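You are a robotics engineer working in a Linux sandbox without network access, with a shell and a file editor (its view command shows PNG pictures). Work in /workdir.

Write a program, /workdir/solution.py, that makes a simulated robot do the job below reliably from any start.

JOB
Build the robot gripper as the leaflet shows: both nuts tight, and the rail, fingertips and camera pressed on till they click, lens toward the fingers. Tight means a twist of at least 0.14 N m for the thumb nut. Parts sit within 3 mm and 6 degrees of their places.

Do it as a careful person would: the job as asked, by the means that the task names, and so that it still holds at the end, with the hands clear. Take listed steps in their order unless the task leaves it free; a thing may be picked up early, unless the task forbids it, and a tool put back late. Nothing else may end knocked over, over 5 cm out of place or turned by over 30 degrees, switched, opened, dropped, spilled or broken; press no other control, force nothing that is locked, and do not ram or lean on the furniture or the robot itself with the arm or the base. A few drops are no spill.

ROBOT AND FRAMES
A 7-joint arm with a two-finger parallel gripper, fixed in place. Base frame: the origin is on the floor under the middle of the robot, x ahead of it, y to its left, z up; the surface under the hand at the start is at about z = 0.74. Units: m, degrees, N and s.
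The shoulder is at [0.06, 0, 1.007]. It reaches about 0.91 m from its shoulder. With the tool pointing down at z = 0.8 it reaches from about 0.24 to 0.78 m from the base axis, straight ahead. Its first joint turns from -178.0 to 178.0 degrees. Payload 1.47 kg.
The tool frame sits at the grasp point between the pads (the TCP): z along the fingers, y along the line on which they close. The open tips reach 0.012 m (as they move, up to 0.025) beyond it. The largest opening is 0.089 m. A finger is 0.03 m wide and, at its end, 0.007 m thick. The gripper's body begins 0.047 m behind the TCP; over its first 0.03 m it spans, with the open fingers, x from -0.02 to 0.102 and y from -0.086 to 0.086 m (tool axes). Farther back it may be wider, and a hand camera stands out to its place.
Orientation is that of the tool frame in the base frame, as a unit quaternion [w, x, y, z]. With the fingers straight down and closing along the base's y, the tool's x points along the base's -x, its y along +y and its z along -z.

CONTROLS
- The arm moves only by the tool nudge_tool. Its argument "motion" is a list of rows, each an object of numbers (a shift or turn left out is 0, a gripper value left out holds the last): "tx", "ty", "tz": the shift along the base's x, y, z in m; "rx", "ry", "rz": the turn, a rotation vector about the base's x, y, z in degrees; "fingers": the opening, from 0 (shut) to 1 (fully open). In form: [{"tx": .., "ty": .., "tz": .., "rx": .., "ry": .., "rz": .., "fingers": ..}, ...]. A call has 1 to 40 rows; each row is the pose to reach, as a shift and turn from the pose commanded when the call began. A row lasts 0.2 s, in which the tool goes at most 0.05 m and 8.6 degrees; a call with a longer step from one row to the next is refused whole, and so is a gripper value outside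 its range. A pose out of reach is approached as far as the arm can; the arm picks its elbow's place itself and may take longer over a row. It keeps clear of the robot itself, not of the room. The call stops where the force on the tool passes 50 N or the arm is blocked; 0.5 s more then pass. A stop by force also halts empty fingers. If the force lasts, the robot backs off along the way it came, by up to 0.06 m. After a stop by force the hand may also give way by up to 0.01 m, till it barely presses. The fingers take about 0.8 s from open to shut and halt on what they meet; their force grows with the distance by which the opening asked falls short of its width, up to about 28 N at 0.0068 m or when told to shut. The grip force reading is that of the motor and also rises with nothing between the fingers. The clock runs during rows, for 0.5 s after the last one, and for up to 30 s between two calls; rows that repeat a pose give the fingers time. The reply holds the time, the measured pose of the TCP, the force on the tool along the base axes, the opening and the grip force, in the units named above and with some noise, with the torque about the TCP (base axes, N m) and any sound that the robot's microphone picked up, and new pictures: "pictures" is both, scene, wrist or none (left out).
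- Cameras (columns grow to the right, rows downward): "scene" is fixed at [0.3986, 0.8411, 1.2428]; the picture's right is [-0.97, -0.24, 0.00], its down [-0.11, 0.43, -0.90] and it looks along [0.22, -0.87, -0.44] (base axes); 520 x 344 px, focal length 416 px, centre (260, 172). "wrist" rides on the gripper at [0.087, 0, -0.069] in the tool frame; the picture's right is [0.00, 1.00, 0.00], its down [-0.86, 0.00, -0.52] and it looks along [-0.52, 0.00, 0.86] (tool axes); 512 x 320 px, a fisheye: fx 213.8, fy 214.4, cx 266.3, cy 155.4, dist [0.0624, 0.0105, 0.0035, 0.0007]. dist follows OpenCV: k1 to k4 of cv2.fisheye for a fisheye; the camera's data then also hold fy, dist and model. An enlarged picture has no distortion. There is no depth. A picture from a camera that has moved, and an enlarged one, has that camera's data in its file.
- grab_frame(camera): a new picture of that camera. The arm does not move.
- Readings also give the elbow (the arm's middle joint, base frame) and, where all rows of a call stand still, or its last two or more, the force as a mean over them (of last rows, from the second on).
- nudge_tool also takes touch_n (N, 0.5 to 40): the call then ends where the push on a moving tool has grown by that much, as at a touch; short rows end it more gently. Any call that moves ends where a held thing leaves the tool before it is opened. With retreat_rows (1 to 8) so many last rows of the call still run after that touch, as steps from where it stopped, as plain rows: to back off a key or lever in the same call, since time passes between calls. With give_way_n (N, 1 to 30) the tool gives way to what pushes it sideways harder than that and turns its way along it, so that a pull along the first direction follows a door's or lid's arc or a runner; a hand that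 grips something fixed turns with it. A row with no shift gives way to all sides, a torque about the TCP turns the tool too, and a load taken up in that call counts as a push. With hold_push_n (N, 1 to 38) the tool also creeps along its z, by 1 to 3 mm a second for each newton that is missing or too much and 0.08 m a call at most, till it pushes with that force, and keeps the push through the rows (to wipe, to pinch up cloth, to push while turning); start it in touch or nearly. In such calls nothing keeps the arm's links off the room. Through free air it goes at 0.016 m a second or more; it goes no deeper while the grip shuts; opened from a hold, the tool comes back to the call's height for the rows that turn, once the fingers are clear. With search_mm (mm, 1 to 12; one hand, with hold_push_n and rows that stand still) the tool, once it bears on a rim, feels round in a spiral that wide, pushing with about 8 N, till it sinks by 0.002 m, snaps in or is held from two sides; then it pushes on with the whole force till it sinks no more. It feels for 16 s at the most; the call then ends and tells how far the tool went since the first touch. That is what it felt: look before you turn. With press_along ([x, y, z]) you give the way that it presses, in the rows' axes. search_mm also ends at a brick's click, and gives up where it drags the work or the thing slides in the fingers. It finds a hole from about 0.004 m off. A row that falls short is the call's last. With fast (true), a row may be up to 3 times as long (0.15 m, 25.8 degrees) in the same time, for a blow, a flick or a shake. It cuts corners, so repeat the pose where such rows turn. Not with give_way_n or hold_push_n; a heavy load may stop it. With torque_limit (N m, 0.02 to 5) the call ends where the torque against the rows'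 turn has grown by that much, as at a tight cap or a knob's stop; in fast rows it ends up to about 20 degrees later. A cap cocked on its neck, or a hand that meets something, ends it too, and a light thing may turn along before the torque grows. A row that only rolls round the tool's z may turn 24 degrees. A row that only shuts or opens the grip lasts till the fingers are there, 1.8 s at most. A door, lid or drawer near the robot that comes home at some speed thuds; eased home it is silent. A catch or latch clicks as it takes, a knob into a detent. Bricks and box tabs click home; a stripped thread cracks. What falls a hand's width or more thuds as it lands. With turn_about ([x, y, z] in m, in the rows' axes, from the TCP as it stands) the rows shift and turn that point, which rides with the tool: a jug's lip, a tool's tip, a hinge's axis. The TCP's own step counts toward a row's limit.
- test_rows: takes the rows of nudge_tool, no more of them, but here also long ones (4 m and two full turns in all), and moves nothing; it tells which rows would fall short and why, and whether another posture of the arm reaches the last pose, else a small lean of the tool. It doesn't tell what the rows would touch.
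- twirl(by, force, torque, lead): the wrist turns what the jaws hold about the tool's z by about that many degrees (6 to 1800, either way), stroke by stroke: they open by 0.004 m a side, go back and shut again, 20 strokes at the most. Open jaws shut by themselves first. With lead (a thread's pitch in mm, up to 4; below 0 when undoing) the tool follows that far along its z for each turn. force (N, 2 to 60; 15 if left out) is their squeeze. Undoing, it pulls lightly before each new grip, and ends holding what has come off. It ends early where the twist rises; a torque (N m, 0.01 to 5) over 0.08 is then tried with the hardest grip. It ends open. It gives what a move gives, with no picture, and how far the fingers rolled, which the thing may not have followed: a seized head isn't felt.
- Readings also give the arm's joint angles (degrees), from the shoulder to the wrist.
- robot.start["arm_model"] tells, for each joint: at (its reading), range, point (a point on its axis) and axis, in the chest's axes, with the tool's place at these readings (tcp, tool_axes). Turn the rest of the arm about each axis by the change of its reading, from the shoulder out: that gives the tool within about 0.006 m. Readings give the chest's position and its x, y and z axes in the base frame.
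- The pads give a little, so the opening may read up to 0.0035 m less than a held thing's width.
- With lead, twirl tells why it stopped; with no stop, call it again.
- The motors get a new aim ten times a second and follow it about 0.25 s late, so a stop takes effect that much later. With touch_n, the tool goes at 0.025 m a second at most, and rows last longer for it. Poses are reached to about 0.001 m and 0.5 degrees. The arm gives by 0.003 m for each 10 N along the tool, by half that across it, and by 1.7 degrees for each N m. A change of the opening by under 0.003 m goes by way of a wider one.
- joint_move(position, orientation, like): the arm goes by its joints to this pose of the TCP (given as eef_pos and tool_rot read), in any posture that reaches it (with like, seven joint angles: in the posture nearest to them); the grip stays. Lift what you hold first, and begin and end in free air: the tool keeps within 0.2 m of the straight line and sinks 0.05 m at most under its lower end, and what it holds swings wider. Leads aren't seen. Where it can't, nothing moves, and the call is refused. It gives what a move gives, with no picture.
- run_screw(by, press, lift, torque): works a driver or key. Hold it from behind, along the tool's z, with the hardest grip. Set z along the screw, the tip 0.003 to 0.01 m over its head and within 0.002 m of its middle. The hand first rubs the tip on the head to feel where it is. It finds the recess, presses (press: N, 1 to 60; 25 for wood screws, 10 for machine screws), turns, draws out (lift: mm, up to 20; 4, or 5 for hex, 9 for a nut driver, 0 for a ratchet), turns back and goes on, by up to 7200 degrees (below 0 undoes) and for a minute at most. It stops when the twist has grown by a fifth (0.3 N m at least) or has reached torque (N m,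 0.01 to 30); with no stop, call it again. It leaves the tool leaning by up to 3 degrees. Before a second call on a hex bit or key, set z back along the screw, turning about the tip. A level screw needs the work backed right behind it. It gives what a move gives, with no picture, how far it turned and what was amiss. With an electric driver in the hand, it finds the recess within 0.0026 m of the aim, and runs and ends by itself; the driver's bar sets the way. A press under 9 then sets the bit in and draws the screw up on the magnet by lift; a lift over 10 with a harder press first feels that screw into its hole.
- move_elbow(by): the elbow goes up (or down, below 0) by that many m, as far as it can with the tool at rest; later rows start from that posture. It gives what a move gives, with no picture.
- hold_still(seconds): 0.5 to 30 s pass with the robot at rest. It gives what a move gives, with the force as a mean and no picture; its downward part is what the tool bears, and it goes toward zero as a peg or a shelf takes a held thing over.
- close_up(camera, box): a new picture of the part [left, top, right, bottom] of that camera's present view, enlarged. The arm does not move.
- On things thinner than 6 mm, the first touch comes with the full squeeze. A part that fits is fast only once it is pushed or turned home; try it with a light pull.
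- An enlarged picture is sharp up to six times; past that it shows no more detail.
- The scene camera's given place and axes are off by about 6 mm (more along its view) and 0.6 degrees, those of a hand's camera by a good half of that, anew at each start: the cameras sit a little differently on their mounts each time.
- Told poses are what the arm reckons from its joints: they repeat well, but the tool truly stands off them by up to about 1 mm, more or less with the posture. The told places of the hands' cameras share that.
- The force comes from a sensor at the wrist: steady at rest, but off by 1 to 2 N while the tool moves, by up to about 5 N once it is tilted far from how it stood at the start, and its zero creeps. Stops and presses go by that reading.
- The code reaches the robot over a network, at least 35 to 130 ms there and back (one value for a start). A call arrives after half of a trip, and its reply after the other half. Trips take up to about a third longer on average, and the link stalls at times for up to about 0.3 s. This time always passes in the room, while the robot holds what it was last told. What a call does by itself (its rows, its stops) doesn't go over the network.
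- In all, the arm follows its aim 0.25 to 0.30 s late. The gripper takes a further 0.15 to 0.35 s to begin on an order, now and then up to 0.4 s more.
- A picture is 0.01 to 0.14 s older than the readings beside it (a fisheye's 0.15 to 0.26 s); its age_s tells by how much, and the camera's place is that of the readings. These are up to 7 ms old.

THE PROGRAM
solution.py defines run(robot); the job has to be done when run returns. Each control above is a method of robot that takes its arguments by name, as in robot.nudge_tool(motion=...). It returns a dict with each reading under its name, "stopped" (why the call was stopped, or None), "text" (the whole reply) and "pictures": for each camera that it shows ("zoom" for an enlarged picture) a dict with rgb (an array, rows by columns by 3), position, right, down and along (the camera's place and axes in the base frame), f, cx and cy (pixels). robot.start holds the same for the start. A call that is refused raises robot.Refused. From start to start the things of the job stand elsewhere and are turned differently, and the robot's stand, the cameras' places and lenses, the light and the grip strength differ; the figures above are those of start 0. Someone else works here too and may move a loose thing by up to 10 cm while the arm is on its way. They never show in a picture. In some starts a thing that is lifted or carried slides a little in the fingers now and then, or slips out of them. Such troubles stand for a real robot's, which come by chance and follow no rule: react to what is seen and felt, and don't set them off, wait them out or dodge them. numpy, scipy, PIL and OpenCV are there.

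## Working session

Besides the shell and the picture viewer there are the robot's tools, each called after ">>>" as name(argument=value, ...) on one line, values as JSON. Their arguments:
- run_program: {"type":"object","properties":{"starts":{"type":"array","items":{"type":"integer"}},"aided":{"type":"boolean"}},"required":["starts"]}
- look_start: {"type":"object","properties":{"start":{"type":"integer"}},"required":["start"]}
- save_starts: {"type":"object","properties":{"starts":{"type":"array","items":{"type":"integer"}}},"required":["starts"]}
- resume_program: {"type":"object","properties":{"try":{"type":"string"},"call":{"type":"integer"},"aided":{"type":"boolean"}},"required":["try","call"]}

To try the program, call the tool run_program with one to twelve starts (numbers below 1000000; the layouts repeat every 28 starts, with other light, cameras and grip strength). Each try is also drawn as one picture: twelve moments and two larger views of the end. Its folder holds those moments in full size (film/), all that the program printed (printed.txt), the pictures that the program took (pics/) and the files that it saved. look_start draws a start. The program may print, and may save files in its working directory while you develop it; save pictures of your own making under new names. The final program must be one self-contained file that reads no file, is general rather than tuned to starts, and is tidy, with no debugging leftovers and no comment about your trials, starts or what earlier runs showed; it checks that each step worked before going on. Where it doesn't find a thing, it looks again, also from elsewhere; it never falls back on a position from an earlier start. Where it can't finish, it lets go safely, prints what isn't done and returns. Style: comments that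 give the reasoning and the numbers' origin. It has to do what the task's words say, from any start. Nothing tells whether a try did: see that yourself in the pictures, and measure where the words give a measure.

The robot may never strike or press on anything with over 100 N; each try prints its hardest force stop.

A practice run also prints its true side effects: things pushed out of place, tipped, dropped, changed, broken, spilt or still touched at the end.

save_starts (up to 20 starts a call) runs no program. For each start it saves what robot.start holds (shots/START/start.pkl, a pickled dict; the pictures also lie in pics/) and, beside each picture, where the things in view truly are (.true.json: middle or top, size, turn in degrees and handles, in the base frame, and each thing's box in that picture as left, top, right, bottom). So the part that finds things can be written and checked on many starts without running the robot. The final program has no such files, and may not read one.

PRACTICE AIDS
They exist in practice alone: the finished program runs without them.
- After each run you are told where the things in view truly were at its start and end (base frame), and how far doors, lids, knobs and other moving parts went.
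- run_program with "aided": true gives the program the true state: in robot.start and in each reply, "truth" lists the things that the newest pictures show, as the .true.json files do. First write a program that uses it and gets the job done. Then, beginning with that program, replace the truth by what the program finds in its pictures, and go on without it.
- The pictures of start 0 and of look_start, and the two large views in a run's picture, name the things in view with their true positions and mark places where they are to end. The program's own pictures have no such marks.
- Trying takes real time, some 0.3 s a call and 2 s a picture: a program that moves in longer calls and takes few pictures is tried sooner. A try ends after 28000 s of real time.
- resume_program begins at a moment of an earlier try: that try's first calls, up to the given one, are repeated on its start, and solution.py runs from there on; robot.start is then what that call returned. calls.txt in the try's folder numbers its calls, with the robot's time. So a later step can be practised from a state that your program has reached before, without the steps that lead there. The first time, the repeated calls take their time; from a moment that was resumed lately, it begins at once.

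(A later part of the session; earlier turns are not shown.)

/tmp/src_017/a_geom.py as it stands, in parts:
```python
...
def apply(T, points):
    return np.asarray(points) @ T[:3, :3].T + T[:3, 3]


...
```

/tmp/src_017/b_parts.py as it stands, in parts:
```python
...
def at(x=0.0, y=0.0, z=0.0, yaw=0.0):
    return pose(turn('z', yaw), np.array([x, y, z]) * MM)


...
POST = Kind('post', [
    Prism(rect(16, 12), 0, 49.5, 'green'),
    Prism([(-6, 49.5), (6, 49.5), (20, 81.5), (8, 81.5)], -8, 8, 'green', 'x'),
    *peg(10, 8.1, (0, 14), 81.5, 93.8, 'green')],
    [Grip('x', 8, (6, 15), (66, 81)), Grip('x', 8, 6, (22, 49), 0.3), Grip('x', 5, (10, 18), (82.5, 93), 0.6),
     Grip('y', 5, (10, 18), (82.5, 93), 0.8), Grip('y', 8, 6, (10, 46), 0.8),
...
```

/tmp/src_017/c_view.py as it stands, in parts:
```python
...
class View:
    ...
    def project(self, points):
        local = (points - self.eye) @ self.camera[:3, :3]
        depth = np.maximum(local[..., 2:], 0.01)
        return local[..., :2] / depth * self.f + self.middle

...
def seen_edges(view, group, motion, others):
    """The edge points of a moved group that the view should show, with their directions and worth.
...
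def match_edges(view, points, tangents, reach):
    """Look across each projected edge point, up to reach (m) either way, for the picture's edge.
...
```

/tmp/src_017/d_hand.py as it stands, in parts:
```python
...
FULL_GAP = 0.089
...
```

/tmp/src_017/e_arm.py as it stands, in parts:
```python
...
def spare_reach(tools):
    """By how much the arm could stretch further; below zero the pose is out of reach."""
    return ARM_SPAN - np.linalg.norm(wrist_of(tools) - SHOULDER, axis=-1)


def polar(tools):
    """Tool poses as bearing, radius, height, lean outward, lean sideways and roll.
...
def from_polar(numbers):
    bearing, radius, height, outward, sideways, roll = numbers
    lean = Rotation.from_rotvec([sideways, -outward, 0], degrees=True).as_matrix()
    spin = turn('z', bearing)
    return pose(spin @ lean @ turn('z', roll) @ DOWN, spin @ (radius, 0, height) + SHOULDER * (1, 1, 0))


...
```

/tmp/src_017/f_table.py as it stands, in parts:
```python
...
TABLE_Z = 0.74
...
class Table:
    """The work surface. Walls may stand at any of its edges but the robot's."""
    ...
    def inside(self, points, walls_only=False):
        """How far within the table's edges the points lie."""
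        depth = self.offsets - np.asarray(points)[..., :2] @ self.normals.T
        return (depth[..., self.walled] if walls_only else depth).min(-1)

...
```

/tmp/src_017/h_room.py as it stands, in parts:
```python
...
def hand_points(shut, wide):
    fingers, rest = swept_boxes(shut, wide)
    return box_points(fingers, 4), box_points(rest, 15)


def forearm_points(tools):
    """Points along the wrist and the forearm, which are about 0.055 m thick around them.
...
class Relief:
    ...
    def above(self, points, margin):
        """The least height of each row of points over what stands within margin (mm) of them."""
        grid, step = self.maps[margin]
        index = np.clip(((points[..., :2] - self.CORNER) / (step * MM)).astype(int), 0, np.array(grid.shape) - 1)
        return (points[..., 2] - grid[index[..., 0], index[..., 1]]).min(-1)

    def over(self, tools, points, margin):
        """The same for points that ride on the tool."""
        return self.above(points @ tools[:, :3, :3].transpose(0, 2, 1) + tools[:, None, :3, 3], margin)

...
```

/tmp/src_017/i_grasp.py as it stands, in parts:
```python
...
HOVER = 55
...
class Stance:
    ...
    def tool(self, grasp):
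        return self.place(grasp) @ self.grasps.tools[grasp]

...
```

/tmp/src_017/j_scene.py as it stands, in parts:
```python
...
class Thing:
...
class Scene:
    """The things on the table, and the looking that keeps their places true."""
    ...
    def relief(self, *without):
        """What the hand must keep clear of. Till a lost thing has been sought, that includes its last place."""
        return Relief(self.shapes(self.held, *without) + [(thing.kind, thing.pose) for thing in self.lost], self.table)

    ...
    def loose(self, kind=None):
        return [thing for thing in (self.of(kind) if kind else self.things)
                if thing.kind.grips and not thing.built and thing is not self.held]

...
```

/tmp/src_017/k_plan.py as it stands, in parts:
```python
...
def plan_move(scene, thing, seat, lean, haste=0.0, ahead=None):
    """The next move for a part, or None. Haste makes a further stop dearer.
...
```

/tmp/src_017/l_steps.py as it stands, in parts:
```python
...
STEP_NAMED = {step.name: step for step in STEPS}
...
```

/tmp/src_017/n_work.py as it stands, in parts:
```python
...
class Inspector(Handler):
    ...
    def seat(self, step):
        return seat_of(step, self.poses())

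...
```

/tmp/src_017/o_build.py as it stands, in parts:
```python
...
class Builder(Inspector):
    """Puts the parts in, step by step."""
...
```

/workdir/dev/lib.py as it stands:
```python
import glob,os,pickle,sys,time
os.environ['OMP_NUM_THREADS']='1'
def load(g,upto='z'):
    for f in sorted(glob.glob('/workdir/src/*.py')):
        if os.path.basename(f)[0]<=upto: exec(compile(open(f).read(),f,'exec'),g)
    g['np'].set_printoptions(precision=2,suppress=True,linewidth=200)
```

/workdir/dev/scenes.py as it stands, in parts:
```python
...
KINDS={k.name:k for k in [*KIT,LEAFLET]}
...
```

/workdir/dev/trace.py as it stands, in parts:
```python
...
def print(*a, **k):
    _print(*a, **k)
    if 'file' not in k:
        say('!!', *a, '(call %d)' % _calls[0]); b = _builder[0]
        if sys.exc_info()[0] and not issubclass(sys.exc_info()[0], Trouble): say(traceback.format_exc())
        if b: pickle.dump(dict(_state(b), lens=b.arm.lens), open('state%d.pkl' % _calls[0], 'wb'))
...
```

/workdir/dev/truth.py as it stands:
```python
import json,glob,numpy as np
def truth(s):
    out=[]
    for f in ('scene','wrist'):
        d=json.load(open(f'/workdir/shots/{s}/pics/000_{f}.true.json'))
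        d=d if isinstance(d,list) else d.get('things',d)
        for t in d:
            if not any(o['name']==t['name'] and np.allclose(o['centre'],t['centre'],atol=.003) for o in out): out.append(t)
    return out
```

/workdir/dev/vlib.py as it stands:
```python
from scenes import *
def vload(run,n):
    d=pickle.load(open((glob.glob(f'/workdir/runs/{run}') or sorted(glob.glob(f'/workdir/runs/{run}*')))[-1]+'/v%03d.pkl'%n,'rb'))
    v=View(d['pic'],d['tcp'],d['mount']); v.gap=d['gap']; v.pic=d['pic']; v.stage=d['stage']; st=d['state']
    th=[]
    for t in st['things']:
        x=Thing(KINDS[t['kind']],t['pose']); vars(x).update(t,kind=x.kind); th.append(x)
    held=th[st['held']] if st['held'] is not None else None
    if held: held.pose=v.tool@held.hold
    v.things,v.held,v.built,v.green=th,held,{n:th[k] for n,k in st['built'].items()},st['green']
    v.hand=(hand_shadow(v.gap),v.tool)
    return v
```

View /tmp/a.png

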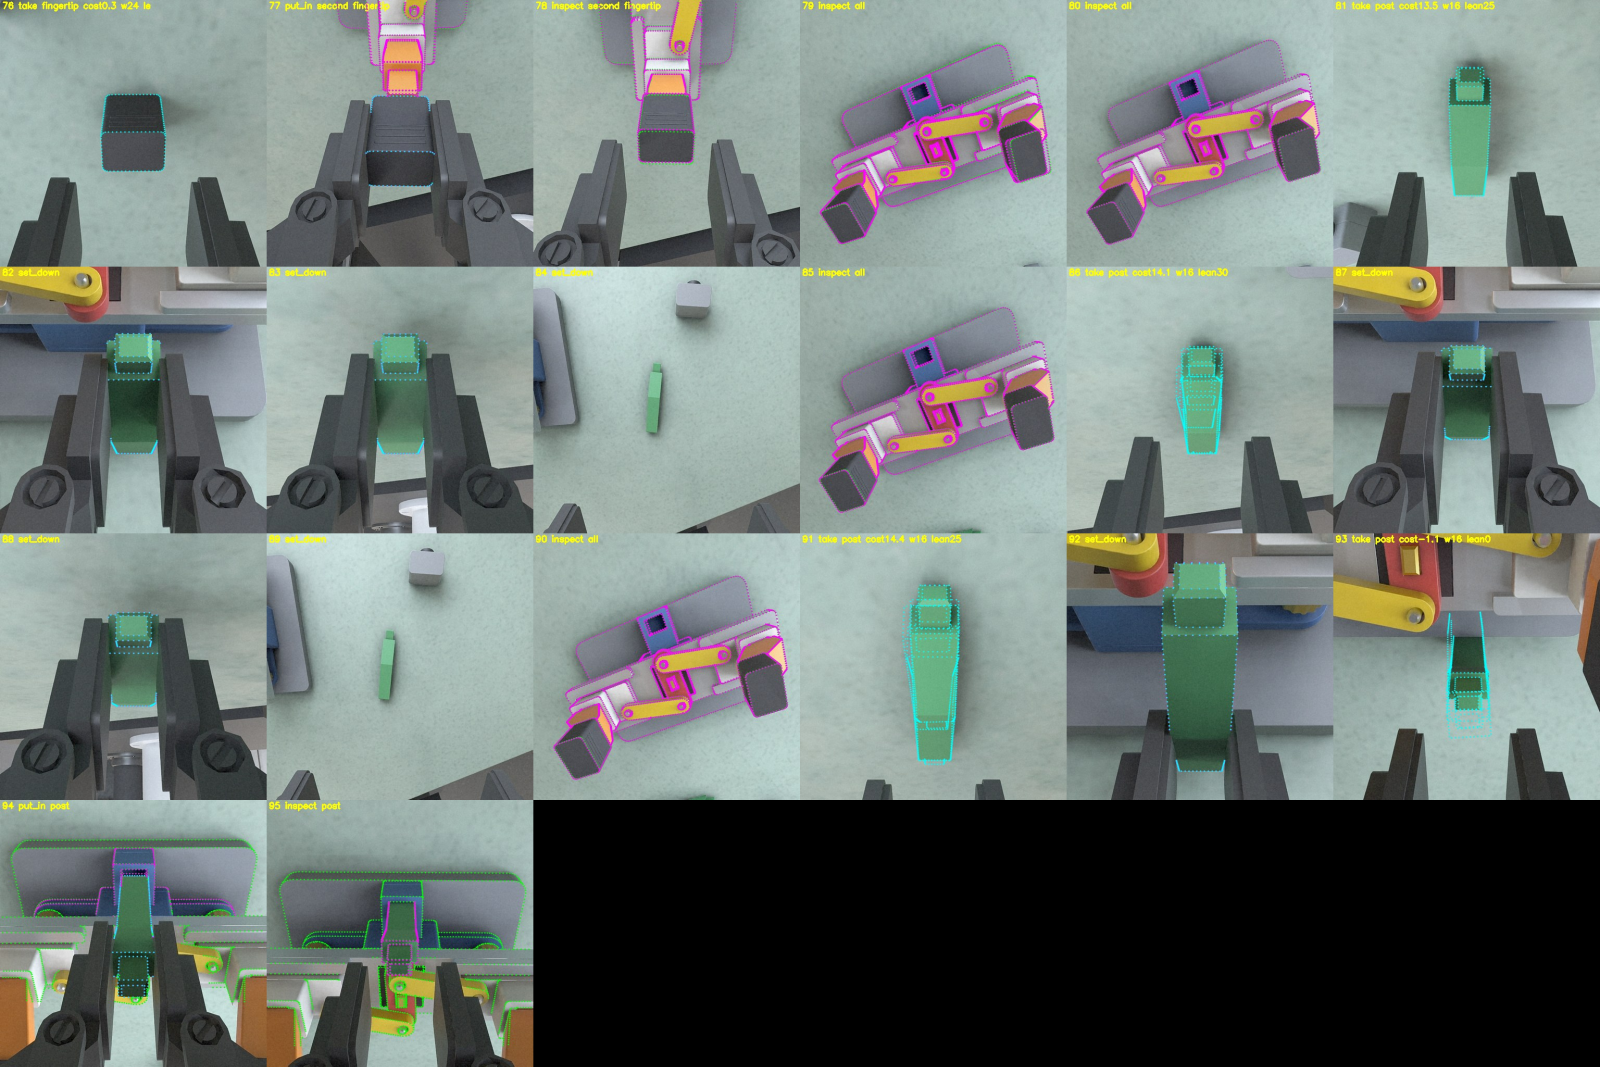

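```bash
cd /workdir/dev && grep -n "def draw" -A14 t_fit.py; grep -n "def sheet" -A10 t_fit.py;  grep -n "def img" -A6 t_fit.py; cat > t_show.py <<'EOF'
from vlib import *
def marked(v,group,others,scale=2,motion=np.eye(4)):
    im=cv2.resize((255*(v.pic['rgb'][:,:,::-1]/255.)**.7).astype(np.uint8),None,fx=scale,fy=scale,interpolation=cv2.INTER_CUBIC)
    p,t,w=seen_edges(v,group,motion,others); p=apply(motion,p); t=t@motion[:3,:3].T
    off,_,wt=match_edges(v,p,t,.5e-3); px=np.linalg.norm(p-v.eye,axis=1)/v.f
    ok=(np.abs(off)<np.maximum(.4e-3,px))*np.minimum(1,2*wt)
    for u,o,ww in zip(v.project(p),ok,w): cv2.circle(im,tuple((((u+.5)*scale-.5)*16).astype(int)),int(32 if ww==1 else 20),(0,255,0) if o>.6 else (0,255,255) if o>.1 else (0,0,255),-1,cv2.LINE_AA,4)
    return im
if __name__=='__main__':
    ims=[]
    for n in map(int,sys.argv[2:]):
        v=vload(sys.argv[1],n); t=v.held
        ims.append(marked(v,[(t.kind,t.pose)],[v.hand])[150:850,200:850])
    cv2.imwrite('/tmp/a.png',np.hstack(ims))
EOF
python t_show.py 017_start39 83 88
```

```text
7:def draw(im,v,group,others=(),col=(255,0,255),r=10):
8-    if group:
9-        for u in v.project(seen_edges(v,group,np.eye(4),others)[0]): cv2.circle(im,tuple((u*16).astype(int)),r,col,-1,cv2.LINE_AA,4)
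10-def img(pic): return (255*(pic['rgb'][:,:,::-1]/255.)**.7).astype(np.uint8).copy()
11-def sheet(ims,n=4,f='/tmp/a.png',scale=1):
12-    ims=list(ims)
13-    while len(ims)%n: ims.append(np.zeros_like(ims[0]))
14-    im=np.vstack([np.hstack(ims[j:j+n]) for j in range(0,len(ims),n)])
15-    cv2.imwrite(f,cv2.resize(im,None,fx=scale,fy=scale,interpolation=cv2.INTER_AREA))
16-def survey_log(s):
17-    L=pickle.load(open(glob.glob(f'/workdir/runs/0??_start{s}/log.pkl')[-1] if s not in(13,9,1,26) else f'/workdir/runs/009_start{s}/log.pkl','rb'))
18-    for l in L:
19-        if 'tcp' not in l:
20-            p=l['pic']; A=np.c_[p['right'],p['down'],p['along']]
21-            l['tcp']=p['position']-A@NOMINAL_MOUNT[:3,:3].T@NOMINAL_MOUNT[:3,3]-(0.0042*p['along'] if s==26 else 0)
11:def sheet(ims,n=4,f='/tmp/a.png',scale=1):
12-    ims=list(ims)
13-    while len(ims)%n: ims.append(np.zeros_like(ims[0]))
14-    im=np.vstack([np.hstack(ims[j:j+n]) for j in range(0,len(ims),n)])
15-    cv2.imwrite(f,cv2.resize(im,None,fx=scale,fy=scale,interpolation=cv2.INTER_AREA))
16-def survey_log(s):
17-    L=pickle.load(open(glob.glob(f'/workdir/runs/0??_start{s}/log.pkl')[-1] if s not in(13,9,1,26) else f'/workdir/runs/009_start{s}/log.pkl','rb'))
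18-    for l in L:
19-        if 'tcp' not in l:
20-            p=l['pic']; A=np.c_[p['right'],p['down'],p['along']]
21-            l['tcp']=p['position']-A@NOMINAL_MOUNT[:3,:3].T@NOMINAL_MOUNT[:3,3]-(0.0042*p['along'] if s==26 else 0)
10:def img(pic): return (255*(pic['rgb'][:,:,::-1]/255.)**.7).astype(np.uint8).copy()
11-def sheet(ims,n=4,f='/tmp/a.png',scale=1):
12-    ims=list(ims)
13-    while len(ims)%n: ims.append(np.zeros_like(ims[0]))
14-    im=np.vstack([np.hstack(ims[j:j+n]) for j in range(0,len(ims),n)])
15-    cv2.imwrite(f,cv2.resize(im,None,fx=scale,fy=scale,interpolation=cv2.INTER_AREA))
16-def survey_log(s):
```

View /tmp/a.png

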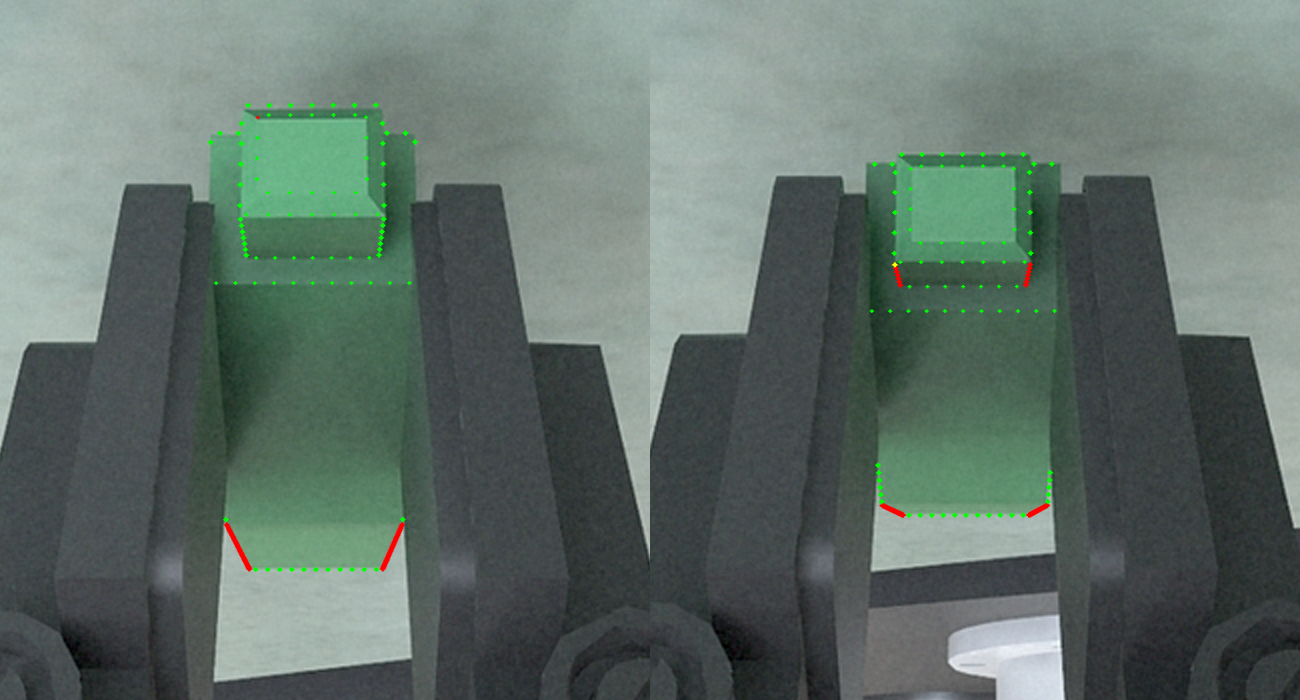

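```bash
cd /workdir/dev && cat > slib.py <<'EOF'
from vlib import *
class FakeArm:
    gap=FULL_GAP; sounds=[]
def sload(run,n):
    d=pickle.load(open(f'/workdir/runs/{run}/state{n}.pkl','rb'))
    s=Scene.__new__(Scene); s.arm=FakeArm(); s.arm.mount=d['mount']; s.arm.lens=d['lens']; s.table=Table.__new__(Table); vars(s.table).update(d['table'])
    def mk(t):
        x=Thing(KINDS[t['kind']],t['pose']); vars(x).update(t,kind=x.kind); return x
    s.things=[mk(t) for t in d['things']]; s.lost=[mk(t) for t in d['lost']]; s.held=None; s.green=d['green']; s.calibrated=True
    s.blocked,s.failed=[],collections.defaultdict(list); s.cells=np.array(list(itertools.product(np.arange(0, 1.05, 0.02), np.arange(-1, 1, 0.02), [TABLE_Z])))
    b=Builder.__new__(Builder); b.scene=s; b.arm=s.arm; b.built={n:s.things[k] for n,k in d['built'].items()}; b.given_up=0
    return b
EOF
cat > t_route.py <<'EOF'
from slib import *
b=sload('017_start39',284); s=b.scene; st=STEP_NAMED['post']; t=s.loose(POST)[0]
m=plan_move(s,t,b.seat(st),st.lean); goal=m.tool@at(z=-HOVER); v=vload('017_start39',78)
print(polar(goal),polar(v.tool),t.middle)
rel=s.relief(); start=polar(v.tool); end=polar(goal)
fingers, rest = hand_points(.09,.09); points=np.vstack([fingers[::3],rest])
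for sh in np.linspace(0,1,11):
    T=from_polar(start+(end-start)*sh)[None]
    print('%.1f'%sh,np.round(T[0,:3,3],3),rel.over(T,points,20),rel.over(T,points,8),rel.above(forearm_points(T),56)-.055,spare_reach(T),s.table.inside(apply(T[0],points),walls_only=True).min(),s.table.inside(forearm_points(T)[0],walls_only=True).min())
EOF
python t_route.py; cd ..; sed -n "$(grep -n '== second slider' runs/017_start48/trace.txt | head -1 | cut -d: -f1),+40p" runs/017_start48/trace.txt | grep -v "^  fit\|build:" | cut -c1-170; cat src/f_table.py
```

```text
[-43.35   0.56   0.82 -26.55  14.5  -28.64] [  2.33   0.42   0.95  -0.34   0.45 -22.84] [ 0.46 -0.36  0.75]
0.0 [0.48 0.02 0.95] [0.09] [0.09] [0.23] [0.25] 0.41237084877541497 0.5178499105404972
0.1 [ 0.49 -0.02  0.94] [0.02] [0.07] [0.22] [0.24] 0.3966721204027158 0.4929039989431031
0.2 [ 0.51 -0.05  0.92] [0.04] [0.09] [0.23] [0.22] 0.3853357155646461 0.47195099846471955
0.3 [ 0.51 -0.09  0.91] [0.03] [0.03] [0.34] [0.2] 0.3786268072493131 0.4554591131070881
0.4 [ 0.52 -0.13  0.9 ] [0.13] [0.14] [0.34] [0.18] 0.37395559323159266 0.44385081145818306
0.5 [ 0.52 -0.17  0.88] [0.1] [0.1] [0.3] [0.16] 0.3297488113984395 0.3980369681891922
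0.6 [ 0.52 -0.21  0.87] [0.09] [0.09] [0.28] [0.13] 0.2784799417868136 0.34294862392028164
0.7 [ 0.51 -0.26  0.86] [0.08] [0.1] [0.29] [0.11] 0.22677363335486816 0.2866034347369838
0.8 [ 0.5  -0.3   0.84] [0.07] [0.07] [0.28] [0.09] 0.17519489387184267 0.22962417686285508
0.9 [ 0.49 -0.34  0.83] [0.06] [0.06] [0.22] [0.06] 0.12431898203275082 0.110263152473701
1.0 [ 0.47 -0.39  0.82] [0.06] [0.06] [-1.06] [0.04] 0.07472477933092936 0.05392083533908654
== second slider  try 0 (call 141) cpu 65
 take slider cost2.0 w30 lean5 tcp[11.89  0.   35.48]
  #142 t621 9r d[256.8 136.9 -45.5] f0.44  -> went[257.2 136.6 -45.8] z830.2 F[-0.3 -0.1  0.5] gap39.3
  wide v45 slider: share 0.93 n232 d[-0.  -0.6 -0. ] r[-0.  -0.  -0.2]
  #144 t624 14r d[  2.5  -4.2 -54.8] touch_n=4 -> went[  2.6  -4.7 -54.8] z775.4 F[0.  0.  0.4] gap39.3
  #145 t626 1r d[0. 0. 0.] f0.00  -> went[0.  0.1 0. ] z775.4 F[0.  0.1 0.6] gap0.0
  #146 t627 1r d[0. 0. 0.] f0.44  -> went[0. 0. 0.] z775.4 F[0.  0.  0.6] gap38.9
  #147 t628 3r d[-1.2  2.4 34.9]  -> went[-1.1  3.  35.1] z810.5 F[ 0.1 -0.2  0.4] gap38.9
!! At the second slider: the fingers did not close on the slider. (call 147)
 inspect all
  #148 t631 11r d[-280.9  -62.    91.8] f1.00  -> went[-281.4  -62.3   91.5] z902.0 F[-0.1 -0.1  0.2] gap88.4
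== second slider  try 1 (call 149) cpu 66
 take slider cost1.0 w28 lean10 tcp[10.   -9.13 36.65]
  #150 t635 10r d[282.5  57.8 -71.3] f0.42  -> went[283.2  58.1 -71.3] z830.7 F[-0.2  0.2  0.4] gap36.7
  wide v47 slider: share 0.03 n7 d[-1.1 -0.2 -0. ] r[ 0.   0.  -0.9]
!! At the second slider: the slider is not where it was. (call 151)
  #152 t637 7r d[-52.   10.1 147.2] f1.00  -> went[-52.2   9.9 147.9] z978.6 F[-0.3 -0.2  0.4] gap88.8
  detect(1 scans): new ['slider r0.79 z754 up[0. 0. 1.]']; missing []
 inspect all
  #154 t640 9r d[-230.3  -68.4  -76. ] f1.00  -> went[-230.3  -68.2  -77. ] z901.6 F[-0.3  0.2  0.5] gap88.8
== second slider  try 2 (call 155) cpu 67
 take slider cost8.1 w28 lean15 tcp[10.    7.87 48.72]
  #156 t644 10r d[325.9  39.  -60.1] f0.42  -> went[325.3  38.6 -60.1] z841.5 F[-0.3  0.1  0.6] gap36.7
  wide v50 slider: share 0.84 n213 d[ 0.2  0.3 -0. ] r[ 0.  -0.   0.1]
  wide v50 slider: share 0.50 n77 d[ 0.1 -0.1 -0. ] r[0.  0.  1.6]


# ---------------------------------------------------------------------------
# The table's outline
# ---------------------------------------------------------------------------

TABLE_Z = 0.74


def hue(log):
    """Two numbers for the colour of log RGB values, free of brightness: red and blue against green."""
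    return log[..., ::2] - log[..., 1:2]


def commonest(hues):
    """The densest spot among the hues, found by shifting a shrinking window."""
    middle = np.median(hues, 0)
    for width in (0.2, 0.1, 0.06, 0.04, 0.04):
        weight = np.exp(-((hues - middle) ** 2).sum(1) / (2 * width ** 2)) + 1e-12
        middle = weight @ hues / weight.sum()
    return middle


def table_outline(pictures):
    """The table's corners, from where both start pictures show its colour on the table's plane."""
    cell = 0.01
    x, y = np.meshgrid(np.arange(-0.1, 1.3, cell), np.arange(-1.2, 1.2, cell), indexing='ij')
    plane = np.stack([x, y, np.full_like(x, TABLE_Z)], -1)
    ahead = (x > 0.3) & (np.hypot(x, y) < 0.7)
    table = np.zeros(x.shape, np.uint8)
    for picture in pictures.values():
        local = (plane - picture['position']) @ np.c_[picture['right'], picture['down'], picture['along']]
        if 'dist' in picture:
            pixels = fisheye_pixels(picture, local)
        else:
            pixels = local[..., :2] / np.maximum(local[..., 2:], 0.01) * picture['f'] + (picture['cx'], picture['cy'])
        rgb = lookup(cv2.GaussianBlur(picture['rgb'].astype(np.float32), (0, 0), 1), pixels)
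        shown = ((pixels > 0) & (pixels < picture['rgb'].shape[1::-1])).all(-1) & (rgb.mean(-1) > 35)
        hues = hue(np.log(rgb + 12))
        # The table is green, so it is among the greener half of what lies ahead.
        near = hues[shown & ahead]
        own = commonest(near[near.sum(1) <= np.median(near.sum(1))])
        table |= cv2.morphologyEx((shown & (np.linalg.norm(hues - own, axis=-1) < 0.07)).astype(np.uint8),
                                  cv2.MORPH_OPEN, np.ones((5, 5)))
    count, labels = cv2.connectedComponents(table)
    largest = 1 + np.bincount(labels.ravel(), minlength=count)[1:].argmax()
    return cv2.boxPoints(cv2.minAreaRect(plane[labels == largest][:, :2].astype(np.float32))).astype(float)


class Table:
    """The work surface. Walls may stand at any of its edges but the robot's."""

    def __init__(self, pictures):
        corners = table_outline(pictures)
        mids = (corners + np.roll(corners, -1, 0)) / 2
        self.normals = unit(mids - corners.mean(0))
        self.offsets = (self.normals * mids).sum(1)
        self.walled = self.normals @ SHOULDER[:2] < self.offsets

    def inside(self, points, walls_only=False):
        """How far within the table's edges the points lie."""
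        depth = self.offsets - np.asarray(points)[..., :2] @ self.normals.T
        return (depth[..., self.walled] if walls_only else depth).min(-1)

    def widen(self, points):
        """Take in points where closer pictures showed the table: glare may have hidden some of it."""
        self.offsets = np.maximum(self.offsets, np.percentile(points @ self.normals.T, 99.8, axis=0))
```

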